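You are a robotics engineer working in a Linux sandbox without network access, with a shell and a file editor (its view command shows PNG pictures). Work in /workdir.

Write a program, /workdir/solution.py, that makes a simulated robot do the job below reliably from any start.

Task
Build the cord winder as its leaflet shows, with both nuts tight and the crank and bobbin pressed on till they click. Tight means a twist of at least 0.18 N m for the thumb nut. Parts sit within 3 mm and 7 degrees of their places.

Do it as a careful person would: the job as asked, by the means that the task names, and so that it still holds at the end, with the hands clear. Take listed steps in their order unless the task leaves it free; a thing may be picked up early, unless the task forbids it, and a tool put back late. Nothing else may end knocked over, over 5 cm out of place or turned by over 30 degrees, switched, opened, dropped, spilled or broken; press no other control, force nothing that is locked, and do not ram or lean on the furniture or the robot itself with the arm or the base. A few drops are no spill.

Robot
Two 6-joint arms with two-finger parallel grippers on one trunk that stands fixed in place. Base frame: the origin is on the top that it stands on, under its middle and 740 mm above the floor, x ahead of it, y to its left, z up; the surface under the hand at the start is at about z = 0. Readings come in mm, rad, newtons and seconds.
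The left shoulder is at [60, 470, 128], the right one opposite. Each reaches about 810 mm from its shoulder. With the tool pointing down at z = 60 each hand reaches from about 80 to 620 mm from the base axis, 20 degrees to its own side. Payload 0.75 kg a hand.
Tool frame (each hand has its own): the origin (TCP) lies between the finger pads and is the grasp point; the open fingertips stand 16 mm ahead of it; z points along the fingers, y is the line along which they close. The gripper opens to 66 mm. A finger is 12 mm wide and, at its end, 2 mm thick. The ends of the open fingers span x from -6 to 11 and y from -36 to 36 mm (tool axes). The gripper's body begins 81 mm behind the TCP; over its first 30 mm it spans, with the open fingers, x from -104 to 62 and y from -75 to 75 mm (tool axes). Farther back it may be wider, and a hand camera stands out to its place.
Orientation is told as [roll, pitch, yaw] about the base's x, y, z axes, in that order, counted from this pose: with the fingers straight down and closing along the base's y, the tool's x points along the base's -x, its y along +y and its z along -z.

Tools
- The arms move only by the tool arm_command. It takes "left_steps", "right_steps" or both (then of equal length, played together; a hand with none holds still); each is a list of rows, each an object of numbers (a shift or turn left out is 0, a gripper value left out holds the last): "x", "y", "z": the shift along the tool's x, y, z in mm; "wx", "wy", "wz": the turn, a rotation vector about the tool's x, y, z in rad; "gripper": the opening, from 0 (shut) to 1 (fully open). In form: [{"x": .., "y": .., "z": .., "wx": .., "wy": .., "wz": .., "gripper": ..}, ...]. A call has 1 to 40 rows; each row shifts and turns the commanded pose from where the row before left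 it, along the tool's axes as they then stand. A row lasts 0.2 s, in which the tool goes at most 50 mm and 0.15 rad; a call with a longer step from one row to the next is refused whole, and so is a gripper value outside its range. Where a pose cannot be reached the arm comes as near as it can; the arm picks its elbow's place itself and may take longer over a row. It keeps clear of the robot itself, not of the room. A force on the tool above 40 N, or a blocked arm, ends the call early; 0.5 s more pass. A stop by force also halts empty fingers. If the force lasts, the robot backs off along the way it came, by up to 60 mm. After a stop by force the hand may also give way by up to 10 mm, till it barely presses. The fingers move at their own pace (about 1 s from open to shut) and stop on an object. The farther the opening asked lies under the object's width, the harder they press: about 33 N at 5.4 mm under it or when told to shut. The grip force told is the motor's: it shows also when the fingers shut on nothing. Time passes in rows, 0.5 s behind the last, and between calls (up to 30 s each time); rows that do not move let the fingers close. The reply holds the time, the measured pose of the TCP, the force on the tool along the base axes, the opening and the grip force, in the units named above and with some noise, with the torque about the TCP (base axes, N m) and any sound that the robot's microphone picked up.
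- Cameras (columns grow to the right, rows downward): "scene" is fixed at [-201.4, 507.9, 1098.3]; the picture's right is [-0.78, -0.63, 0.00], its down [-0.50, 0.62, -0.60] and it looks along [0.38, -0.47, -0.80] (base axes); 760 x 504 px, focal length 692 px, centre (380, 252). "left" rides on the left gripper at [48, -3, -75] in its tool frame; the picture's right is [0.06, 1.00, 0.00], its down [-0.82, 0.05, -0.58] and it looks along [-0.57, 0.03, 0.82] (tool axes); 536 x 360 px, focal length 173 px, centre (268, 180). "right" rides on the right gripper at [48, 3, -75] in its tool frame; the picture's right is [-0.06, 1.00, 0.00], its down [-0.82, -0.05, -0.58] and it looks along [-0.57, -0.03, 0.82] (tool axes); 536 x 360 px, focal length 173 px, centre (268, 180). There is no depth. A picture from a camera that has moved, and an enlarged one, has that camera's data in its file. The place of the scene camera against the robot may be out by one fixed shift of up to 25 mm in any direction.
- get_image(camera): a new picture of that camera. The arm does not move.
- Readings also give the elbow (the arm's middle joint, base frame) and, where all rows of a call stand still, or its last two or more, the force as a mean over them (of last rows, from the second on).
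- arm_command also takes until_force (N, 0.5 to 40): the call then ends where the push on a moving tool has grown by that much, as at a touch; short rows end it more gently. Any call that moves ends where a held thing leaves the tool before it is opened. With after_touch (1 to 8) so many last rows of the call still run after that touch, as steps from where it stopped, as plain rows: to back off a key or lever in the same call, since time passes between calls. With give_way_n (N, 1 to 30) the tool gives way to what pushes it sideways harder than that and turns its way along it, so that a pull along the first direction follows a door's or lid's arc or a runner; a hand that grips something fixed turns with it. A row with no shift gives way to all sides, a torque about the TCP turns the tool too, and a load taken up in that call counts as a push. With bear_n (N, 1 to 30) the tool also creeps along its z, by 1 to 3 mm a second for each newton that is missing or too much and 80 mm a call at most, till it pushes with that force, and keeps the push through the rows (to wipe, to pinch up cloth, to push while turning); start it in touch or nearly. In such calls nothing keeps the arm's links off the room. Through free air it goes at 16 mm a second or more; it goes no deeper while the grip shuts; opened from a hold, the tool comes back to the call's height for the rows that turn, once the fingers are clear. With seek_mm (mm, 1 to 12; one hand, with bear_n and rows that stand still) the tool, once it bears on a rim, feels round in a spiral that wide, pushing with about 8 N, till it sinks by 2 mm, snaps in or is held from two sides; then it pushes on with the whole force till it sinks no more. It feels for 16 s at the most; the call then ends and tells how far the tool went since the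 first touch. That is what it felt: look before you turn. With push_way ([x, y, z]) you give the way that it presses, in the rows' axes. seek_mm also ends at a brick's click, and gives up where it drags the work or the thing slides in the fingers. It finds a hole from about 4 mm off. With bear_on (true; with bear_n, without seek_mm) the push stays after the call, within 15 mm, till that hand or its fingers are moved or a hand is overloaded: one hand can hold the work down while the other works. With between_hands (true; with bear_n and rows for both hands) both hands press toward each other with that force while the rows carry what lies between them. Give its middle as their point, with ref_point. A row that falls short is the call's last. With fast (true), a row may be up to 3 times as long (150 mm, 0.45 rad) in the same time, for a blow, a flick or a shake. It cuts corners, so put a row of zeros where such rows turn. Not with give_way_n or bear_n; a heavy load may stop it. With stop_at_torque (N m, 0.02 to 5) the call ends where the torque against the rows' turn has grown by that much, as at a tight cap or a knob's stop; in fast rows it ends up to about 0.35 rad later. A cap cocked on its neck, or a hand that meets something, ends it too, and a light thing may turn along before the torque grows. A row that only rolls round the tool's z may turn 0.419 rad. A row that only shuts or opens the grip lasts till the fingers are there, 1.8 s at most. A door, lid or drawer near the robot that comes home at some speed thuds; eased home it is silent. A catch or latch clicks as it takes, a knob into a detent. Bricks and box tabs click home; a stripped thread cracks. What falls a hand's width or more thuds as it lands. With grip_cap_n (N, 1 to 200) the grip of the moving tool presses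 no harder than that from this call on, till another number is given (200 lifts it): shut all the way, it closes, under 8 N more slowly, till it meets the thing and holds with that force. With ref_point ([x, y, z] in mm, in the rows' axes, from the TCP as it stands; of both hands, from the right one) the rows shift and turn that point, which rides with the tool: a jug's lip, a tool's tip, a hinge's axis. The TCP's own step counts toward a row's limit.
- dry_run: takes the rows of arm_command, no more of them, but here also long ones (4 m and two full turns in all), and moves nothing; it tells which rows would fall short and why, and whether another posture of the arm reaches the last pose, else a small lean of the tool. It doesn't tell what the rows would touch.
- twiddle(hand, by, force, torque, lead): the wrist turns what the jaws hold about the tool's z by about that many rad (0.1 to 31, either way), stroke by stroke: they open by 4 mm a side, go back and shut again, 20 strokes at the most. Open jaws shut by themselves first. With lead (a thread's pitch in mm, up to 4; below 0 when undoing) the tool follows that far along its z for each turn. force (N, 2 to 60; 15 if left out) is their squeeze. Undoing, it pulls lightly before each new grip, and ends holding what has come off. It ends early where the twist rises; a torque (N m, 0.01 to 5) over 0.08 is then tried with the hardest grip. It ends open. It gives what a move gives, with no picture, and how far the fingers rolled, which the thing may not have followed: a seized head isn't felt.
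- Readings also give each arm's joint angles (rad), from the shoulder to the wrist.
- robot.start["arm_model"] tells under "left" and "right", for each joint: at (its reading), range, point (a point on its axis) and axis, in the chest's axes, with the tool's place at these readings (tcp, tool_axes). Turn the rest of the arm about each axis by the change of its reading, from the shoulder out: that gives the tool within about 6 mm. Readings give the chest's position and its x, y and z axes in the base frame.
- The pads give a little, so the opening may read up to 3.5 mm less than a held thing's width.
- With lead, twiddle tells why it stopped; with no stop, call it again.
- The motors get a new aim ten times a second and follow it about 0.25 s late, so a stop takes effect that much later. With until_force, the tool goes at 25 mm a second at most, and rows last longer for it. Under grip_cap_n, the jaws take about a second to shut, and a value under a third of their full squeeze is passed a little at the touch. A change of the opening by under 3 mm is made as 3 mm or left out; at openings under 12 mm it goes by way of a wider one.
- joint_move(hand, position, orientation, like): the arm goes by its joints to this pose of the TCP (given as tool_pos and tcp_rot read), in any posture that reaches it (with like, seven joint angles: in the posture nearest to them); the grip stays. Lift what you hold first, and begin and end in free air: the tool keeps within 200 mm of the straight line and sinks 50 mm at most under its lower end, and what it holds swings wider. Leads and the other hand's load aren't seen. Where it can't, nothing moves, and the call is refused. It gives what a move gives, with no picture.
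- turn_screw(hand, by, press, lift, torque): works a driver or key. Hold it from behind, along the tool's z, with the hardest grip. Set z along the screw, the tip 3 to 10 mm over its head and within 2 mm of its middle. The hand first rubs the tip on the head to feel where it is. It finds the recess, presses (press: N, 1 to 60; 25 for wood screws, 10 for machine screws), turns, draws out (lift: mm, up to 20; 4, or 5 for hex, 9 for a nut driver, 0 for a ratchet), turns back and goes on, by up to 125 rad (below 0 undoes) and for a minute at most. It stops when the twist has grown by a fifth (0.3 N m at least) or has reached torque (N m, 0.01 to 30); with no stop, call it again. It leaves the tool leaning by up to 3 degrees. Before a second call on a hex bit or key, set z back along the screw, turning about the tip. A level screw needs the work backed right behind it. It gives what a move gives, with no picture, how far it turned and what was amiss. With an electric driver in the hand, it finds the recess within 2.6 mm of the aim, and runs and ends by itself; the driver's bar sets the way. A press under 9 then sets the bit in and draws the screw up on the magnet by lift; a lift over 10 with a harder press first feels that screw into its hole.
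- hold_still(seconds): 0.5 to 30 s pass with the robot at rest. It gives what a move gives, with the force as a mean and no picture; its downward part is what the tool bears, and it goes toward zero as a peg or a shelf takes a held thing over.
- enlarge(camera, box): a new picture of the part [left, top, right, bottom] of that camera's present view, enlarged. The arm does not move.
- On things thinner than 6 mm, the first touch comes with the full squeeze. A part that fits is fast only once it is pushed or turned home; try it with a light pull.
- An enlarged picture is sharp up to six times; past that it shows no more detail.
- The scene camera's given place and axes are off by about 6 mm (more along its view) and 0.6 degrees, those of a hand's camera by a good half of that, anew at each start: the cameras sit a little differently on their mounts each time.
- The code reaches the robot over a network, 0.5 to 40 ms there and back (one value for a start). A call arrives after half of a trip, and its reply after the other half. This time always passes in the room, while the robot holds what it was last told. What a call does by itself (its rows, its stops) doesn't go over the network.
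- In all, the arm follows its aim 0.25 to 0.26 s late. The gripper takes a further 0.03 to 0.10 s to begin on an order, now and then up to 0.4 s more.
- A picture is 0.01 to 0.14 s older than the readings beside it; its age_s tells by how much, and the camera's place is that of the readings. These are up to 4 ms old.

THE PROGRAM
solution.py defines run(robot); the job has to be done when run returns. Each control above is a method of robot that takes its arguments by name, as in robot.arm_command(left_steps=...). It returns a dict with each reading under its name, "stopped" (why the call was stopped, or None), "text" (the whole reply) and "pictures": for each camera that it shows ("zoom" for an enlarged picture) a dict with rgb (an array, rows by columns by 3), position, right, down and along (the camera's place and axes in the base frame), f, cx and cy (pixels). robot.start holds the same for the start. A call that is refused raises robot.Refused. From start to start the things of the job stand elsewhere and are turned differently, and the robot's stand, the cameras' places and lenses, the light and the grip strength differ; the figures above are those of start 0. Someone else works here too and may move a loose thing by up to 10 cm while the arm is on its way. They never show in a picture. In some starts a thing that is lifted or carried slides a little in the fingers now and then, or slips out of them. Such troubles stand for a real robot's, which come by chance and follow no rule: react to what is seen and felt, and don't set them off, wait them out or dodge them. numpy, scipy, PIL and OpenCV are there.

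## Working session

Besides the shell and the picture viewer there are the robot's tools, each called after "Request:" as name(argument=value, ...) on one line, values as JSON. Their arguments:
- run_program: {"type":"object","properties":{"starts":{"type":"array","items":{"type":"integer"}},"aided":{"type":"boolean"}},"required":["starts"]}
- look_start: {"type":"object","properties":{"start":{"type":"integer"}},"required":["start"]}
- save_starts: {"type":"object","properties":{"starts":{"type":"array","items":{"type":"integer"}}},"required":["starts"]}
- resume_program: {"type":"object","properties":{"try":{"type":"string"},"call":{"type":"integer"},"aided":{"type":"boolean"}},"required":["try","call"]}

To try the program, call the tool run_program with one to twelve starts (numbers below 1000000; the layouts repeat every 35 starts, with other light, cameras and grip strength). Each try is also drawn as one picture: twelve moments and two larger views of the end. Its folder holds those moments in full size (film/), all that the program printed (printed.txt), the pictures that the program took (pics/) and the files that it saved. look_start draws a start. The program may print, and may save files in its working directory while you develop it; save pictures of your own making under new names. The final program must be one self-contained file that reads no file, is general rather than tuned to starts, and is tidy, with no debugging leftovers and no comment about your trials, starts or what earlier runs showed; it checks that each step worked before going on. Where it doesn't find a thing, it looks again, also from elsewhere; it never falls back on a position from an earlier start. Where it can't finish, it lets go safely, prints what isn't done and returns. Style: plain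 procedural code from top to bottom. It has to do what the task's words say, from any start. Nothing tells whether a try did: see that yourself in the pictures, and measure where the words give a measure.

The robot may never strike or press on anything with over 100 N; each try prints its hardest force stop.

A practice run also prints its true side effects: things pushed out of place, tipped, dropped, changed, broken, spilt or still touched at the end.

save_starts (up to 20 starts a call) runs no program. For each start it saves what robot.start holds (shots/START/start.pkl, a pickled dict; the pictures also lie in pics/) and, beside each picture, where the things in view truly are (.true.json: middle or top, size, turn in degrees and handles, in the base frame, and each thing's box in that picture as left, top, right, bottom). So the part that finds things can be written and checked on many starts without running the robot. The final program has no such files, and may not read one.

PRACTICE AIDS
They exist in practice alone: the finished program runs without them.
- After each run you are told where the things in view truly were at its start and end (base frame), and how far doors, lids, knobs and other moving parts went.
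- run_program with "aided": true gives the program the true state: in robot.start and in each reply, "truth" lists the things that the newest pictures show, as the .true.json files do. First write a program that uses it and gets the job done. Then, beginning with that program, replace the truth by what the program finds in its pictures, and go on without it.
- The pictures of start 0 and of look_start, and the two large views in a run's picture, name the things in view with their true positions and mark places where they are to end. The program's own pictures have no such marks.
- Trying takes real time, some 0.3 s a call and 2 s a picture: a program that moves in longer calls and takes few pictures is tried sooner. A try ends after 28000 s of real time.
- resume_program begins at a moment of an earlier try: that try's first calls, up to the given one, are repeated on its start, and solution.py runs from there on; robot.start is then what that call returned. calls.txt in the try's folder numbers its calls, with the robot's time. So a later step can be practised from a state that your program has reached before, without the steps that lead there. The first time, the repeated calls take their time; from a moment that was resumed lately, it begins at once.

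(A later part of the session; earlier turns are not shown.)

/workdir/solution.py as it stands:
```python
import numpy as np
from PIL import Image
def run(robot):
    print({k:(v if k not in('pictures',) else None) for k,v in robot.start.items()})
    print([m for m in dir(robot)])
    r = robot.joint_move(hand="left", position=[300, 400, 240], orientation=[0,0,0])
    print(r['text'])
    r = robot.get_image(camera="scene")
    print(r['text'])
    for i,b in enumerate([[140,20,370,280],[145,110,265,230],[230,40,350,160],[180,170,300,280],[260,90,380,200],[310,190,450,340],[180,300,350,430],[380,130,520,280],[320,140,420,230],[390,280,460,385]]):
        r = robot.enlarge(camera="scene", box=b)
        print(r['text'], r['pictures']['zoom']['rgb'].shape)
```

View /workdir/pics/a.png

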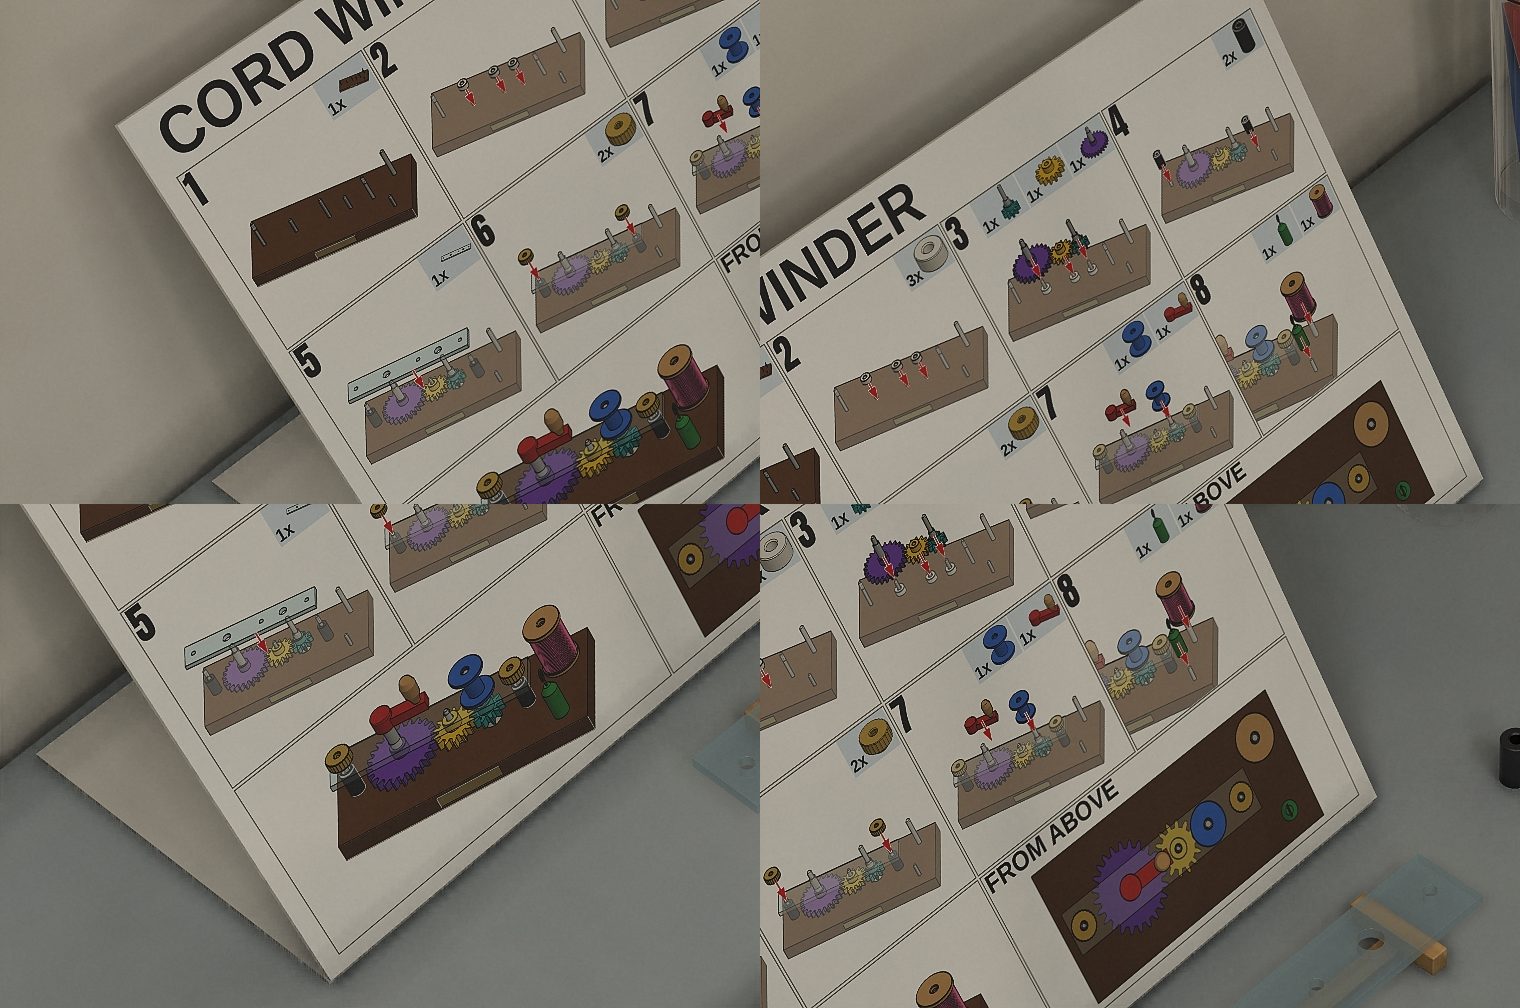

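View /workdir/pics/b.png

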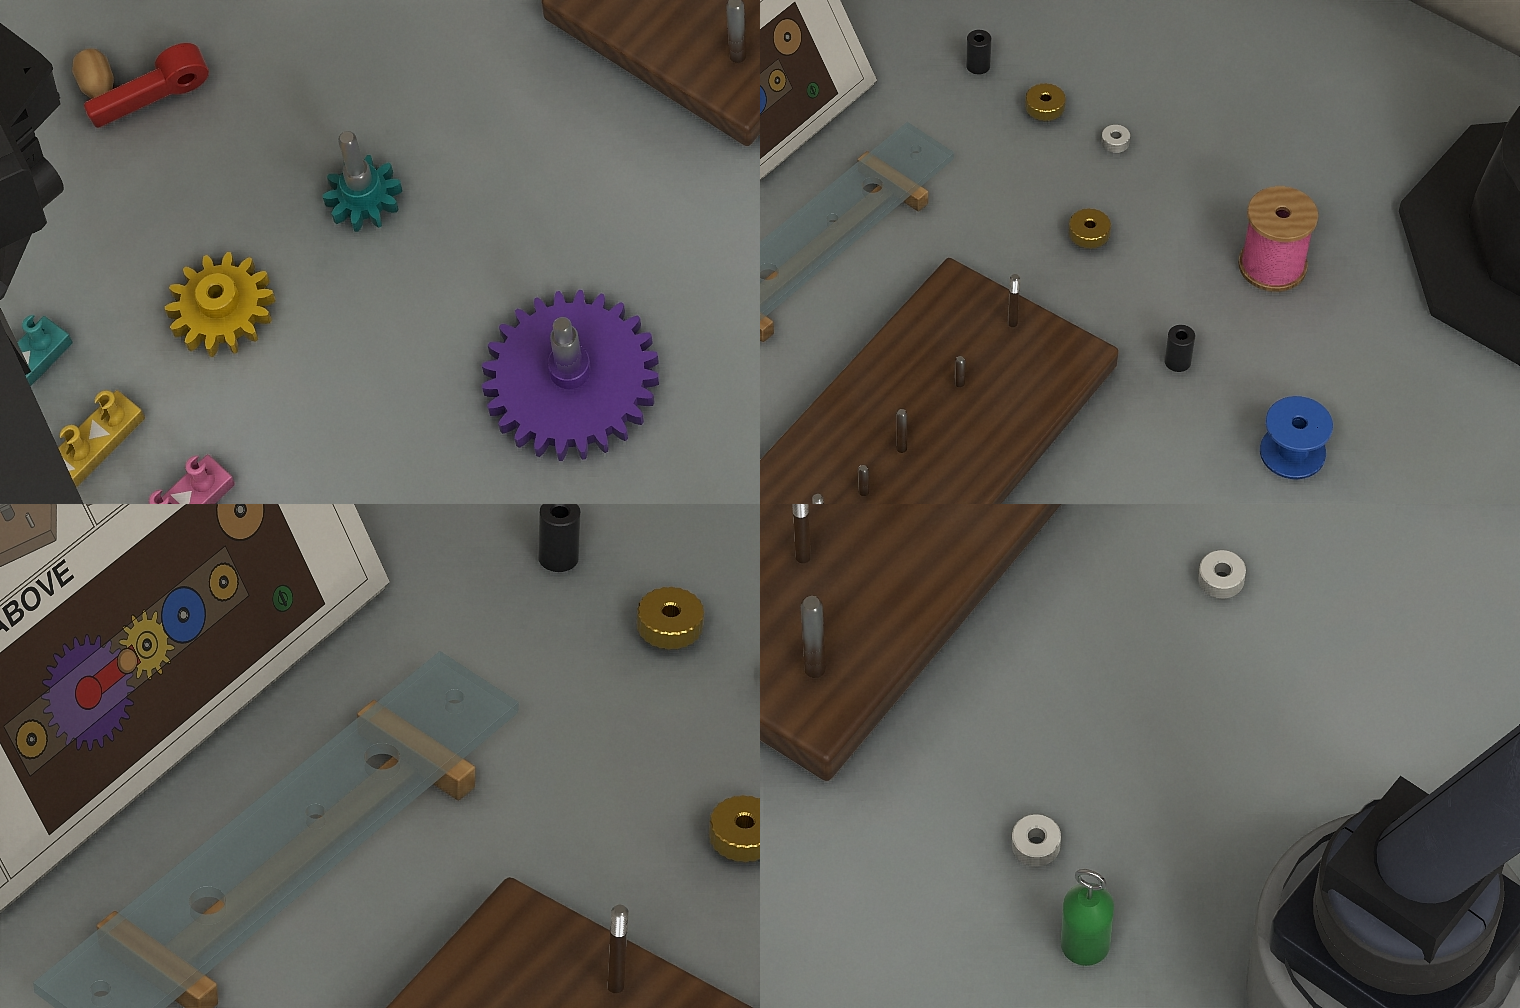

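```bash
cd /workdir; cat > util.py <<'EOF'
from PIL import Image
import numpy as np
def sheet(fs,out,cols=2,scale=1.0):
    ims=[Image.open(f) if isinstance(f,str) else Image.fromarray(f) for f in fs]
    if scale!=1: ims=[i.resize((int(i.width*scale),int(i.height*scale)),Image.LANCZOS) for i in ims]
    w=max(i.width for i in ims);h=max(i.height for i in ims)
    rows=(len(ims)+cols-1)//cols
    S=Image.new('RGB',(w*cols,h*rows))
    for k,i in enumerate(ims): S.paste(i,((k%cols)*w,(k//cols)*h))
    S.save(out)
EOF
python3 -c "
from util import *
sheet(['shots/%d/pics/000_scene.png'%i for i in range(1,10)],'pics/a.png',3,0.85)
sheet(['shots/%d/pics/000_scene.png'%i for i in range(10,19)],'pics/b.png',3,0.85)
import json,pickle
for s in range(20):
    T={}
    for c in ('scene','left','right'):
        for t in json.load(open('shots/%d/pics/000_%s.true.json'%(s,c)))['things']:
            T[(t['name'],tuple(t['centre']))]=t
    st=pickle.load(open('shots/%d/start.pkl'%s,'rb'))
    print(s, st['pictures']['scene']['position'], st['pictures']['scene']['f'], st['left_tool_pos'], st['right_tool_pos'], st['arm_model']['left']['point'][1], st['chest position'], len(T))
    print('   ', '; '.join('%s %s y%d t%d'%(t['name'].split()[0][:5]+t['name'].split()[-1][:3],[int(x) for x in t['centre']],t['yaw'],t['tilt']) for t in T.values()))
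"
```

```text
0 [-201.4  507.9 1098.3] 692.4 [287.9, 8.6, 214.6] [321.1, -430.4, 241.6] [60.0, 470.0, 0.0] [-0.0, 0.1, 128.0] 16
    windebas [280, -74, 33] y93 t0; whitebus [134, 32, 4] y-100 t0; whitebus [150, -107, 4] y159 t0; whitebus [335, -364, 4] y-30 t0; largegea [198, 198, 27] y-130 t0; mediugea [342, 271, 9] y164 t0; smallgea [332, 191, 28] y51 t0; blackpil [446, -364, 13] y-141 t0; blackpil [201, -243, 13] y-113 t0; gearcov [425, -172, 15] y-93 t0; cordspo [199, -341, 25] y-92 t0; cordgui [96, 53, 28] y-73 t0; thumbnut [300, -289, 7] y122 t0; thumbnut [387, -358, 7] y58 t0; crankcra [459, 212, 10] y66 t89; emptybob [111, -230, 15] y-95 t0
1 [-265.7 -449.6  886.8] 656.5 [396.4, 469.6, 276.4] [257.6, -378.2, 281.6] [60.0, 470.0, 0.0] [0.1, -0.0, 128.0] 16
    windebas [278, -64, 33] y-91 t0; whitebus [325, -339, 4] y144 t0; whitebus [146, -36, 4] y-32 t0; whitebus [465, -349, 4] y-167 t0; largegea [93, 212, 27] y128 t0; mediugea [241, 259, 9] y-44 t0; smallgea [98, 82, 28] y174 t0; blackpil [118, -212, 13] y-91 t0; blackpil [182, 13, 13] y-135 t0; gearcov [411, -46, 15] y-98 t0; cordspo [144, -132, 25] y-59 t0; cordgui [288, 122, 28] y149 t0; thumbnut [214, -311, 7] y-128 t0; thumbnut [405, -194, 7] y-55 t0; crankcra [372, 197, 10] y121 t89; emptybob [276, -258, 15] y-8 t0
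2 [  28.8 -109.2 1012.5] 632.2 [288.5, 8.3, 214.6] [350.0, -276.4, 262.9] [60.0, 470.0, 0.0] [-0.0, -0.1, 127.9] 16
    windebas [284, -79, 33] y86 t0; whitebus [64, -330, 4] y-68 t0; whitebus [69, -129, 4] y162 t0; whitebus [394, -274, 4] y-113 t0; largegea [255, 254, 27] y-5 t0; mediugea [323, 117, 9] y-89 t0; smallgea [448, 153, 28] y24 t0; blackpil [90, -292, 13] y-150 t0; blackpil [329, -438, 13] y-58 t0; gearcov [409, -79, 15] y-87 t0; cordspo [255, -264, 25] y95 t0; cordgui [264, 166, 28] y-69 t0; thumbnut [178, -108, 7] y-108 t0; thumbnut [156, -334, 7] y-126 t0; crankcra [203, 134, 10] y-20 t89; emptybob [372, -364, 15] y176 t0
3 [-167.4  506.1  919.7] 662.1 [397.0, 470.7, 279.6] [348.8, -396.5, 284.9] [60.0, 470.0, 0.0] [0.0, 0.1, 128.0] 16
    windebas [332, -133, 33] y-86 t0; whitebus [184, -142, 4] y-87 t0; whitebus [184, -384, 4] y97 t0; whitebus [140, -98, 4] y-83 t0; largegea [140, 166, 27] y-26 t0; mediugea [273, 207, 9] y-27 t0; smallgea [162, -31, 28] y-75 t0; blackpil [225, -319, 13] y12 t0; blackpil [299, -344, 13] y164 t0; gearcov [460, -109, 15] y-86 t0; cordspo [359, -321, 25] y-91 t0; cordgui [218, -66, 28] y147 t0; thumbnut [519, -361, 7] y-52 t0; thumbnut [449, -420, 7] y-97 t0; crankcra [341, 130, 10] y148 t89; emptybob [253, -405, 15] y-15 t0
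4 [-188.2  503.9  953.5] 692.4 [395.9, 469.4, 203.7] [320.6, -306.5, 344.7] [60.0, 470.0, 0.0] [-0.0, 0.0, 128.0] 16
    windebas [283, -52, 33] y-93 t0; whitebus [257, -227, 4] y-64 t0; whitebus [303, -284, 4] y52 t0; whitebus [174, -231, 4] y2 t0; largegea [136, 140, 27] y147 t0; mediugea [159, 15, 9] y-102 t0; smallgea [303, 171, 28] y155 t0; blackpil [236, -357, 13] y-103 t0; blackpil [210, -257, 13] y-42 t0; gearcov [445, -98, 15] y-86 t0; cordspo [469, -328, 25] y-1 t0; cordgui [444, 59, 28] y-93 t0; thumbnut [172, -190, 7] y-114 t0; thumbnut [403, -268, 7] y-4 t0; crankcra [375, 184, 10] y82 t89; emptybob [66, -306, 15] y-34 t0
5 [-331.5  583.7  977. ] 692.4 [288.4, 9.8, 213.8] [383.7, -285.0, 248.5] [60.0, 470.0, 0.0] [-0.2, -0.1, 128.1] 16
    windebas [341, -52, 33] y-89 t0; whitebus [522, -429, 4] y-178 t0; whitebus [125, -229, 4] y34 t0; whitebus [455, -295, 4] y-169 t0; largegea [191, 114, 27] y138 t0; mediugea [532, 216, 9] y30 t0; smallgea [308, 222, 28] y-43 t0; blackpil [238, -311, 13] y4 t0; blackpil [426, -367, 13] y-146 t0; gearcov [452, -27, 15] y-90 t0; cordspo [298, -274, 25] y-94 t0; cordgui [161, -68, 28] y-166 t0; thumbnut [144, -278, 7] y31 t0; thumbnut [218, -65, 7] y149 t0; crankcra [409, 234, 10] y68 t89; emptybob [378, -264, 15] y-50 t0
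6 [-28.5 468.9 895.9] 665.9 [347.7, 59.6, 213.7] [291.3, -199.7, 277.0] [60.0, 470.0, 0.0] [-0.0, 0.0, 127.9] 16
    windebas [295, -61, 33] y-90 t0; whitebus [257, -350, 4] y0 t0; whitebus [410, -280, 4] y-166 t0; whitebus [145, -234, 4] y-131 t0; largegea [97, 182, 27] y-138 t0; mediugea [427, 141, 9] y3 t0; smallgea [300, 245, 28] y64 t0; blackpil [538, -367, 13] y40 t0; blackpil [210, -299, 13] y135 t0; gearcov [426, -36, 15] y-87 t0; cordspo [155, -160, 25] y-124 t0; cordgui [387, 203, 28] y-9 t0; thumbnut [423, -238, 7] y-3 t0; thumbnut [151, -303, 7] y131 t0; crankcra [469, 235, 10] y-11 t89; emptybob [114, -78, 15] y-154 t0
7 [-116.7  574.   800.4] 628.5 [395.9, 470.8, 203.8] [342.3, -335.2, 309.6] [60.0, 470.0, 0.0] [-0.2, -0.0, 127.9] 16
    windebas [267, -66, 33] y-96 t0; whitebus [117, -179, 4] y-39 t0; whitebus [402, -285, 4] y-39 t0; whitebus [324, -267, 4] y168 t0; largegea [134, 187, 27] y-52 t0; mediugea [412, 56, 9] y28 t0; smallgea [352, 177, 28] y123 t0; blackpil [152, -95, 13] y-83 t0; blackpil [316, -379, 13] y120 t0; gearcov [405, -113, 15] y-86 t0; cordspo [113, -304, 25] y17 t0; cordgui [409, 167, 28] y88 t0; thumbnut [178, -256, 7] y173 t0; thumbnut [224, -448, 7] y9 t0; crankcra [290, 263, 10] y44 t89; emptybob [368, -348, 15] y92 t0
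8 [-211.8  555.5  835.1] 563.0 [396.5, 469.5, 251.3] [352.3, -370.2, 256.8] [60.0, 470.0, 0.0] [-0.2, -0.0, 128.1] 16
    windebas [308, -103, 33] y-90 t0; whitebus [186, -32, 4] y141 t0; whitebus [458, -267, 4] y146 t0; whitebus [126, -87, 4] y-136 t0; largegea [87, 106, 27] y140 t0; mediugea [388, 248, 9] y122 t0; smallgea [368, 78, 28] y23 t0; blackpil [174, -143, 13] y156 t0; blackpil [141, -283, 13] y-9 t0; gearcov [437, -105, 15] y-86 t0; cordspo [341, -329, 25] y141 t0; cordgui [184, 58, 28] y-175 t0; thumbnut [114, -346, 7] y32 t0; thumbnut [203, -340, 7] y106 t0; crankcra [205, 158, 10] y118 t89; emptybob [321, -430, 15] y117 t0
9 [-219.5  494.9  941. ] 692.4 [395.3, 469.2, 203.0] [316.9, -394.4, 311.7] [60.0, 470.0, 0.0] [-0.2, 0.2, 128.0] 16
    windebas [288, -139, 33] y-85 t0; whitebus [121, -183, 4] y-44 t0; whitebus [484, -395, 4] y2 t0; whitebus [140, -126, 4] y-99 t0; largegea [420, 200, 27] y91 t0; mediugea [141, 31, 9] y121 t0; smallgea [449, 36, 28] y91 t0; blackpil [423, -248, 13] y9 t0; blackpil [227, -355, 13] y-107 t0; gearcov [429, -109, 15] y-82 t0; cordspo [288, -366, 25] y-130 t0; cordgui [411, 124, 28] y75 t0; thumbnut [150, -239, 7] y-154 t0; thumbnut [368, -352, 7] y106 t0; crankcra [335, 67, 10] y-173 t89; emptybob [145, -340, 15] y-95 t0
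10 [-192.6  679.6  719. ] 691.7 [395.5, 470.5, 203.5] [286.1, -304.2, 318.8] [60.0, 470.0, 0.0] [-0.0, -0.1, 128.0] 16
    windebas [340, -159, 33] y-92 t0; whitebus [274, -391, 4] y-97 t0; whitebus [139, -109, 4] y70 t0; whitebus [230, -257, 4] y69 t0; largegea [146, -30, 27] y5 t0; mediugea [329, 152, 9] y-2 t0; smallgea [260, 134, 28] y51 t0; blackpil [473, -237, 13] y154 t0; blackpil [202, -140, 13] y131 t0; gearcov [456, -88, 15] y-91 t0; cordspo [532, -381, 25] y-9 t0; cordgui [322, 231, 28] y-173 t0; thumbnut [306, -335, 7] y28 t0; thumbnut [122, -349, 7] y118 t0; crankcra [119, 109, 10] y-137 t89; emptybob [382, -371, 15] y40 t0
11 [-178.3  488.1  808.6] 692.4 [395.2, 470.7, 203.2] [300.5, -291.0, 325.0] [60.0, 470.0, 0.0] [0.0, -0.1, 128.1] 16
    windebas [315, -128, 33] y-89 t0; whitebus [357, -418, 4] y-126 t0; whitebus [203, -255, 4] y-76 t0; whitebus [438, 42, 4] y173 t0; largegea [180, -103, 27] y174 t0; mediugea [589, 148, 9] y-134 t0; smallgea [209, 11, 28] y169 t0; blackpil [468, -293, 13] y142 t0; blackpil [412, -270, 13] y-94 t0; gearcov [444, -126, 15] y-80 t0; cordspo [243, -510, 25] y-125 t0; cordgui [439, 92, 28] y22 t0; thumbnut [158, -335, 7] y125 t0; thumbnut [264, -359, 7] y-73 t0; crankcra [319, 76, 10] y-167 t89; emptybob [419, -356, 15] y29 t0
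12 [-326.9  551.7  747.6] 692.4 [395.4, 469.4, 203.4] [288.6, -389.3, 311.1] [60.0, 470.0, 0.0] [0.2, 0.0, 128.0] 16
    windebas [271, -130, 33] y-90 t0; whitebus [367, -357, 4] y168 t0; whitebus [184, -151, 4] y-90 t0; whitebus [375, -45, 4] y-95 t0; largegea [135, 130, 27] y-174 t0; mediugea [335, 90, 9] y-145 t0; smallgea [459, 159, 28] y-23 t0; blackpil [120, -175, 13] y150 t0; blackpil [165, -39, 13] y80 t0; gearcov [439, -84, 15] y-93 t0; cordspo [256, -410, 25] y154 t0; cordgui [310, 216, 28] y-94 t0; thumbnut [268, -515, 7] y-115 t0; thumbnut [226, -325, 7] y-53 t0; crankcra [101, 6, 10] y-12 t89; emptybob [133, -319, 15] y138 t0
13 [  -5.1  480.5 1152.6] 692.4 [288.6, -1.2, 214.0] [335.5, -419.3, 338.7] [60.0, 470.0, 0.0] [0.2, 0.1, 127.9] 16
    windebas [307, -159, 33] y-87 t0; whitebus [211, 21, 4] y-106 t0; whitebus [493, -449, 4] y-10 t0; whitebus [260, -401, 4] y58 t0; largegea [175, 149, 27] y-151 t0; mediugea [413, 60, 9] y153 t0; smallgea [374, 148, 28] y153 t0; blackpil [436, -420, 13] y-20 t0; blackpil [497, -357, 13] y-175 t0; gearcov [467, -110, 15] y-93 t0; cordspo [197, -471, 25] y174 t0; cordgui [503, 164, 28] y86 t0; thumbnut [372, -486, 7] y-72 t0; thumbnut [381, -418, 7] y109 t0; crankcra [290, 122, 10] y98 t89; emptybob [432, -262, 15] y-155 t0
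14 [  64.8  179.2 1014.8] 588.1 [288.5, -4.1, 217.7] [275.2, -315.5, 337.5] [60.0, 470.0, 0.0] [0.2, 0.2, 128.0] 16
    windebas [241, -136, 33] y35 t0; whitebus [490, -266, 4] y135 t0; whitebus [235, -339, 4] y-62 t0; whitebus [161, -322, 4] y-72 t0; largegea [197, 188, 27] y-154 t0; mediugea [522, 207, 9] y123 t0; smallgea [412, 38, 28] y-138 t0; blackpil [533, -436, 13] y107 t0; blackpil [380, -375, 13] y-19 t0; gearcov [440, -114, 15] y-92 t0; cordspo [286, -442, 25] y59 t0; cordgui [490, 144, 28] y-20 t0; thumbnut [434, -304, 7] y-70 t0; thumbnut [55, -214, 7] y39 t0; crankcra [307, 98, 10] y-114 t89; emptybob [312, -352, 15] y-61 t0
15 [-178.7  626.9  644.8] 692.4 [395.7, 469.5, 203.5] [265.1, -324.0, 341.9] [60.0, 470.0, 0.0] [0.0, 0.2, 128.0] 16
    windebas [321, -130, 33] y-90 t0; whitebus [406, -107, 4] y-95 t0; whitebus [223, -305, 4] y-165 t0; whitebus [378, -319, 4] y62 t0; largegea [153, -106, 27] y65 t0; mediugea [446, 98, 9] y26 t0; smallgea [372, 89, 28] y-41 t0; blackpil [576, -430, 13] y-130 t0; blackpil [308, -316, 13] y-179 t0; gearcov [461, -112, 15] y-89 t0; cordspo [406, -504, 25] y134 t0; cordgui [235, 76, 28] y157 t0; thumbnut [317, -448, 7] y139 t0; thumbnut [237, -463, 7] y-155 t0; crankcra [186, 128, 10] y-97 t89; emptybob [478, -325, 15] y59 t0
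16 [-297.3  526.7  831. ] 559.0 [396.9, 469.4, 286.6] [355.4, -453.6, 292.3] [60.0, 470.0, 0.0] [-0.0, -0.1, 127.9] 16
    windebas [292, -123, 33] y-93 t0; whitebus [196, 74, 4] y152 t0; whitebus [367, -415, 4] y-109 t0; whitebus [84, -228, 4] y16 t0; largegea [221, 164, 27] y-97 t0; mediugea [417, 253, 9] y77 t0; smallgea [133, 165, 28] y-122 t0; blackpil [427, -393, 13] y26 t0; blackpil [138, -25, 13] y-172 t0; gearcov [411, -75, 15] y-90 t0; cordspo [246, -313, 25] y157 t0; cordgui [347, 212, 28] y166 t0; thumbnut [373, -332, 7] y158 t0; thumbnut [174, -387, 7] y84 t0; crankcra [372, 83, 10] y-38 t89; emptybob [115, -152, 15] y15 t0
17 [ -46.8 -168.5 1020.6] 692.4 [344.2, 76.0, 214.3] [310.2, -280.8, 276.1] [60.0, 470.0, 0.0] [0.0, -0.2, 127.9] 16
    windebas [286, -75, 33] y-94 t0; whitebus [180, -357, 4] y-152 t0; whitebus [148, -20, 4] y9 t0; whitebus [462, -101, 4] y-81 t0; largegea [249, 223, 27] y12 t0; mediugea [104, 163, 9] y32 t0; smallgea [120, 57, 28] y142 t0; blackpil [320, -272, 13] y-92 t0; blackpil [477, -344, 13] y17 t0; gearcov [411, -75, 15] y-90 t0; cordspo [394, -310, 25] y-153 t0; cordgui [442, 222, 28] y178 t0; thumbnut [130, -105, 7] y-153 t0; thumbnut [306, -312, 7] y10 t0; crankcra [377, 168, 10] y-47 t89; emptybob [444, -226, 15] y180 t0
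18 [-182.5  614.1  919.8] 641.3 [395.0, 469.0, 203.1] [285.4, -403.7, 345.4] [60.0, 470.0, 0.0] [-0.1, 0.1, 128.0] 16
    windebas [321, -130, 33] y-90 t0; whitebus [296, -423, 4] y-129 t0; whitebus [257, -348, 4] y141 t0; whitebus [61, -223, 4] y-155 t0; largegea [200, -74, 27] y88 t0; mediugea [84, -7, 9] y95 t0; smallgea [403, 149, 28] y-70 t0; blackpil [82, -290, 13] y-88 t0; blackpil [425, -38, 13] y72 t0; gearcov [480, -121, 15] y-90 t0; cordspo [180, -163, 25] y138 t0; cordgui [508, 182, 28] y-115 t0; thumbnut [549, -440, 7] y-89 t0; thumbnut [353, -459, 7] y-135 t0; crankcra [402, 59, 10] y-175 t89; emptybob [322, -359, 15] y-44 t0
19 [-428.3  603.9  628.7] 692.4 [397.2, 470.8, 286.9] [303.9, -413.9, 293.1] [60.0, 470.0, 0.0] [-0.0, 0.1, 128.1] 16
    windebas [282, -52, 33] y-89 t0; whitebus [380, -263, 4] y122 t0; whitebus [114, -69, 4] y12 t0; whitebus [266, -357, 4] y85 t0; largegea [173, 227, 27] y104 t0; mediugea [342, 249, 9] y92 t0; smallgea [315, 165, 28] y-9 t0; blackpil [304, -246, 13] y50 t0; gearcov [392, -70, 15] y-89 t0; cordspo [374, -391, 25] y145 t0; cordgui [113, 52, 28] y-101 t0; thumbnut [176, -308, 7] y7 t0; thumbnut [180, -247, 7] y76 t0; crankcra [452, 129, 10] y64 t89; emptybob [90, -298, 15] y7 t0; studrai [404, 508, 9] y2 t0
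```

View /workdir/pics/a.png

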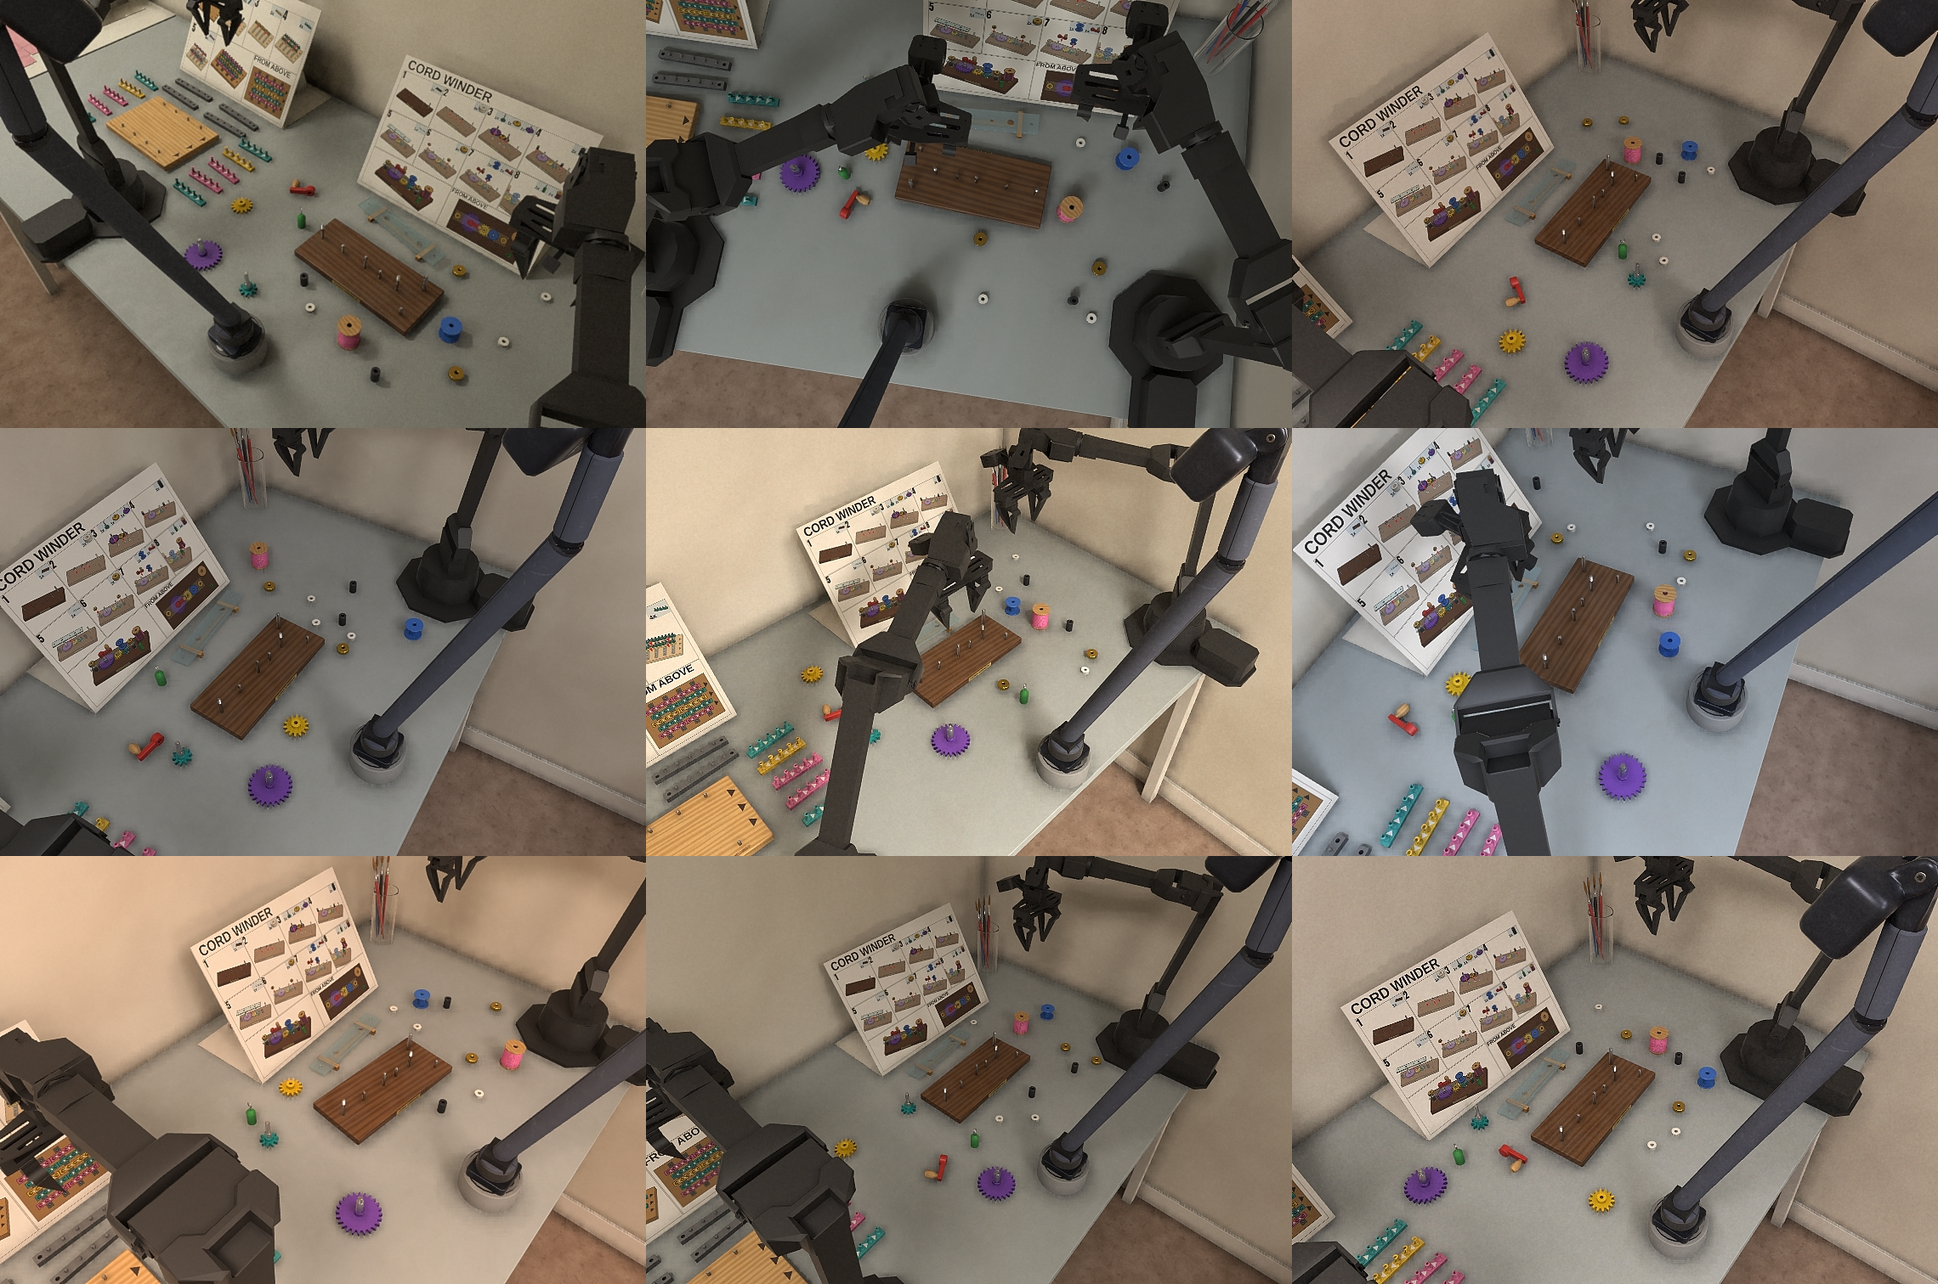

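View /workdir/pics/b.png

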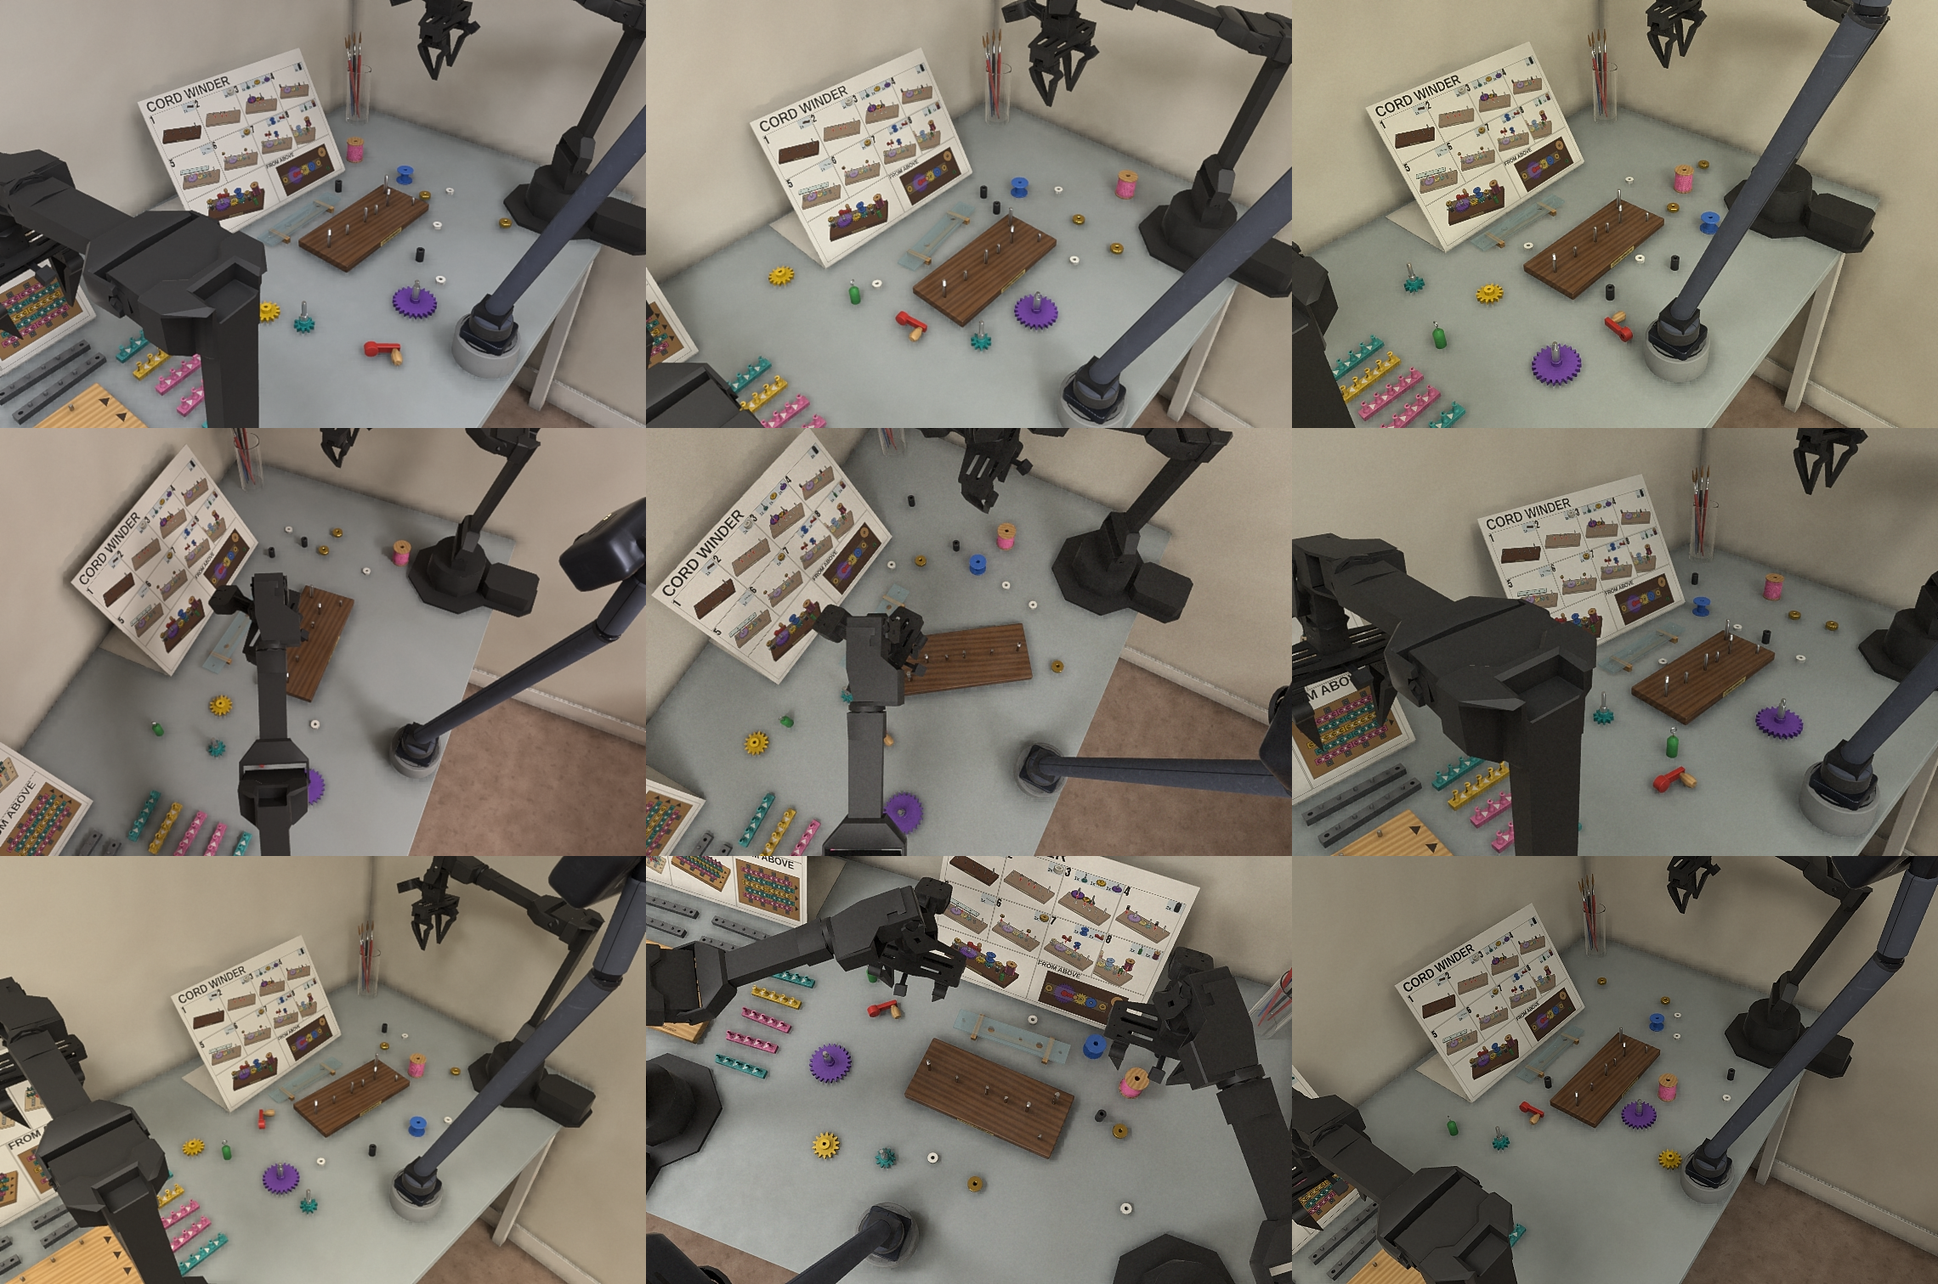

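```bash
cd /workdir; cat > explib.py <<'EOF'
import numpy as np, time, pickle
from scipy.spatial.transform import Rotation as Rot
from PIL import Image
R0 = np.diag([-1.,1,-1])
LOG=[]
def rot_of(rpy): return Rot.from_euler('xyz',rpy).as_matrix()@R0
def rpy_of(R): return Rot.from_matrix(R@R0).as_euler('xyz')
def pose(r,h): return np.array(r[h+'_tool_pos']), rot_of(r[h+'_tcp_rot'])
def call(robot,name,**k):
    t=time.time()
    r=getattr(robot,name)(**k)
    d={a:b for a,b in r.items() if a!='pictures'}
    d['cams']={c:{a:b for a,b in p.items() if a!='rgb'} for c,p in (r.get('pictures') or {}).items()}
    d['call']=(name,k); d['wall']=time.time()-t
    LOG.append(d)
    return r
def dump(): pickle.dump(LOG,open('log.pkl','wb'))
def rows_to(p0,Ra,p1,Rb,step=30,astep=0.12,n=None):
    rv=Rot.from_matrix(Ra.T@Rb).as_rotvec()
    if n is None: n=max(1,int(np.ceil(max(np.linalg.norm(p1-p0)/step,np.linalg.norm(rv)/astep))))
    rows=[];R=Ra
    for i in range(n):
        d=R.T@(p1-p0)/n
        rows.append(dict(x=float(d[0]),y=float(d[1]),z=float(d[2]),wx=float(rv[0]/n),wy=float(rv[1]/n),wz=float(rv[2]/n)))
        R=R@Rot.from_rotvec(rv/n).as_matrix()
    return rows
def proj(pic,P):
    d=np.asarray(P,float)-np.array(pic['position'])
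    z=d@np.array(pic['along'])
    return np.stack([pic['cx']+pic['f']*(d@np.array(pic['right']))/z, pic['cy']+pic['f']*(d@np.array(pic['down']))/z],-1)
EOF
cat > exp.py <<'EOF'
def run(robot):
    r=robot.start
    h='right'
    r=call(robot,'joint_move',hand='left',position=[300,400,240],orientation=[0,0,0])
    r=call(robot,'joint_move',hand=h,position=[280,-100,160],orientation=[0,0,0])
    print(r['text'])
    cp=np.array([280.,-100,160]); cR=R0.copy()
    def go(p,R=None,**k):
        nonlocal cp,cR
        R=cR if R is None else R
        rows=rows_to(cp,cR,np.array(p,float),R,**k)
        r=call(robot,'arm_command',right_steps=rows)
        cp=np.array(p,float);cR=R
        print(np.round(cp,1), np.round(np.array(r[h+'_tool_pos'])-cp,1), r[h+'_tcp_rot'], r[h+'_contact_force'], r['t'], list(r['pictures'].keys()), round(LOG[-1]['wall'],2))
        return r
    r=go(cp)
    print(r['text'])
    for d in ([1,0,0],[-1,0,0],[0,1,0],[0,-1,0],[0,0,-1],[0,0,1]):
        print('dir',d)
        for i in range(6): go(cp+np.array(d)*1.0)
    for d in ([20,0,0],[-20,0,0],[0,20,0],[0,-20,0],[0,0,20],[0,0,-20],[0,0,-5],[0,0,-5],[0,0,-5],[0,0,-5],[0,0,-5],[0,0,-5]):
        go(cp+np.array(d)*1.0)
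    r=call(robot,'hold_still',seconds=2); print(r['text'])
    r=call(robot,'get_image',camera='right'); print(r['text'],LOG[-1]['wall'],LOG[-1]['cams'])
    r=call(robot,'enlarge',camera='right',box=[224,130,313,190]); print(r['text'],LOG[-1]['wall'],LOG[-1]['cams'],r['pictures']['zoom']['rgb'].shape)
    r=call(robot,'enlarge',camera='right',box=[200,100,320,220]); print(r['text'],LOG[-1]['wall'],LOG[-1]['cams'],r['pictures']['zoom']['rgb'].shape)
    r=call(robot,'enlarge',camera='right',box=[0,100,536,160]); print(r['text'],LOG[-1]['wall'],LOG[-1]['cams'],r['pictures']['zoom']['rgb'].shape)
    r=call(robot,'dry_run',right_steps=[dict(y=600)]); print(r)
    dump()
EOF
cat explib.py exp.py > solution.py
```

```text
(no output)
```

Request:
run_program(starts=[0])

```text
start 0: the program ran to its end; ended at 42 s after 57 calls; force stops 0; side effects: none; picture: runs/003_start0/film.png
truly, at the start (base frame, mm): winder base middle [280.0, -74.0, 33.0], turned 93.0 degrees; white bush middle [134.0, 32.0, 4.0], turned -100.0 degrees; white bush middle [150.0, -107.0, 4.0], turned 159.0 degrees; white bush middle [335.0, -364.0, 4.0], turned -30.0 degrees; large gear middle [198.0, 198.0, 27.0], turned -130.0 degrees; medium gear middle [342.0, 271.0, 9.0], turned 164.0 degrees; small gear middle [332.0, 191.0, 28.0], turned 51.0 degrees; black pillar middle [446.0, -364.0, 13.0], turned -141.0 degrees; black pillar middle [201.0, -243.0, 13.0], turned -113.0 degrees; gear cover middle [425.0, -172.0, 15.0], turned -93.0 degrees; cord spool middle [199.0, -341.0, 25.0], turned -92.0 degrees; cord guide middle [96.0, 53.0, 28.0], turned -73.0 degrees; thumb nut middle [300.0, -289.0, 7.0], turned 122.0 degrees; thumb nut middle [387.0, -358.0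, 7.0], turned 58.0 degrees; crank middle [459.0, 212.0, 10.0], turned 66.0 degrees; empty bobbin middle [111.0, -230.0, 15.0], turned -95.0 degrees
truly, at the end (base frame, mm): winder base middle [280.0, -74.0, 33.0], turned 93.0 degrees; white bush middle [134.0, 32.0, 4.0], turned -100.0 degrees; white bush middle [150.0, -107.0, 4.0], turned 159.0 degrees; white bush middle [335.0, -364.0, 4.0], turned -30.0 degrees; large gear middle [198.0, 198.0, 27.0], turned -130.0 degrees; medium gear middle [342.0, 271.0, 9.0], turned 164.0 degrees; small gear middle [332.0, 191.0, 28.0], turned 51.0 degrees; black pillar middle [446.0, -364.0, 13.0], turned -141.0 degrees; black pillar middle [201.0, -243.0, 13.0], turned -113.0 degrees; gear cover middle [425.0, -172.0, 15.0], turned -93.0 degrees; cord spool middle [199.0, -341.0, 25.0], turned -92.0 degrees; cord guide middle [96.0, 53.0, 28.0], turned -73.0 degrees; thumb nut middle [300.0, -289.0, 7.0], turned 122.0 degrees; thumb nut middle [387.0, -358.0, 7.0], turned 58.0 degrees; crank middle [459.0, 212.0, 10.0], turned 66.0 degrees; empty bobbin middle [111.0, -230.0, 15.0], turned -95.0 degrees
 -100.  135.] [-1.6 -0.5 -2.8] [-0.011, 0.003, 0.002] [1.0, 1.5, 3.3] 38.4 [] 0.35
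[ 280. -100.  130.] [-1.8 -0.8 -1.6] [-0.009, 0.002, 0.002] [0.7, 2.0, 4.1] 39.1 [] 0.35
t: 41.6
left_tool_pos: [299.2, 399.8, 236.0]
left_tcp_rot: [0.002, 0.012, 0.002]
left_contact_force: [0.4, -0.3, 0.0]
left_mean force: [1.25, -0.59, 0.14]
left_moment: [0.01, 0.02, 0.03]
left_opening: 66.1
left_grip_force: 0.0
left_joint angles: [0.284, -0.353, 0.0, 1.906, 0.002, 1.602, 0.286]
left_elbow: [14.2, 482.8, 430.2]
right_tool_pos: [278.1, -101.3, 127.8]
right_tcp_rot: [-0.011, 0.003, 0.0]
right_contact_force: [0.1, 0.5, 3.0]
right_mean force: [0.49, 1.26, 3.94]
right_moment: [-0.22, 0.12, -0.01]
right_opening: 66.1
right_grip_force: 0.1
right_joint angles: [1.038, 0.278, 0.0, 1.539, -0.002, 1.335, 1.037]
right_elbow: [131.0, -350.1, 400.0]
chest position: [-0.0, 0.1, 128.0]
chest axes: [[1.0, 0.0, 0.0], [0.0, 1.0, 0.0], [0.0, 0.0, 1.0]]
taken 0.5171604156494141 {'right': {'position': array([231.7, -97.7, 202.7]), 'right': array([ 0.0577,  0.9983, -0.0093]), 'down': array([ 0.8194, -0.042 ,  0.5717]), 'along': array([ 0.5703, -0.0406, -0.8204]), 'f': 173.4, 'cx': 268.0, 'cy': 180.0, 'age_s': 0.041}}
6.00 times; it has an f, cx and cy of its own 0.2565915584564209 {'zoom': {'position': array([231.7, -97.7, 202.7]), 'right': array([ 0.0577,  0.9983, -0.0093]), 'down': array([ 0.8194, -0.042 ,  0.5717]), 'along': array([ 0.5703, -0.0406, -0.8204]), 'f': 1040.2, 'cx': 265.0, 'cy': 300.0, 'age_s': 0.027}} (360, 536, 3)
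3.00 times; it has an f, cx and cy of its own 0.2633976936340332 {'zoom': {'position': array([231.7, -97.7, 202.7]), 'right': array([ 0.0577,  0.9983, -0.0093]), 'down': array([ 0.8194, -0.042 ,  0.5717]), 'along': array([ 0.5703, -0.0406, -0.8204]), 'f': 520.1, 'cx': 292.0, 'cy': 240.0, 'age_s': 0.047}} (360, 536, 3)
1.00 times; it has an f, cx and cy of its own 0.2653026580810547 {'zoom': {'position': array([231.7, -97.7, 202.7]), 'right': array([ 0.0577,  0.9983, -0.0093]), 'down': array([ 0.8194, -0.042 ,  0.5717]), 'along': array([ 0.5703, -0.0406, -0.8204]), 'f': 173.4, 'cx': 268.0, 'cy': 180.0, 'age_s': 0.034}} (360, 536, 3)
{'stopped': None, 'text': 'right hand would fall short: row 1 (row 1: the arm is stretched; short by 443.0 mm and 0.0 rad; no clear posture reaches the last pose from here)', 'right hand would fall short': 'row 1 (row 1: the arm is stretched; short by 443.0 mm and 0.0 rad; no clear posture reaches the last pose from here)', 'pictures': {}}
```

```bash
cd /workdir; cat runs/002*/printed.txt; ls runs/002*/ runs/002*/pics | head -30
```

```text
cat: 'runs/002*/printed.txt': No such file or directory
ls: cannot access 'runs/002*/': No such file or directory
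ls: cannot access 'runs/002*/pics': No such file or directory
```

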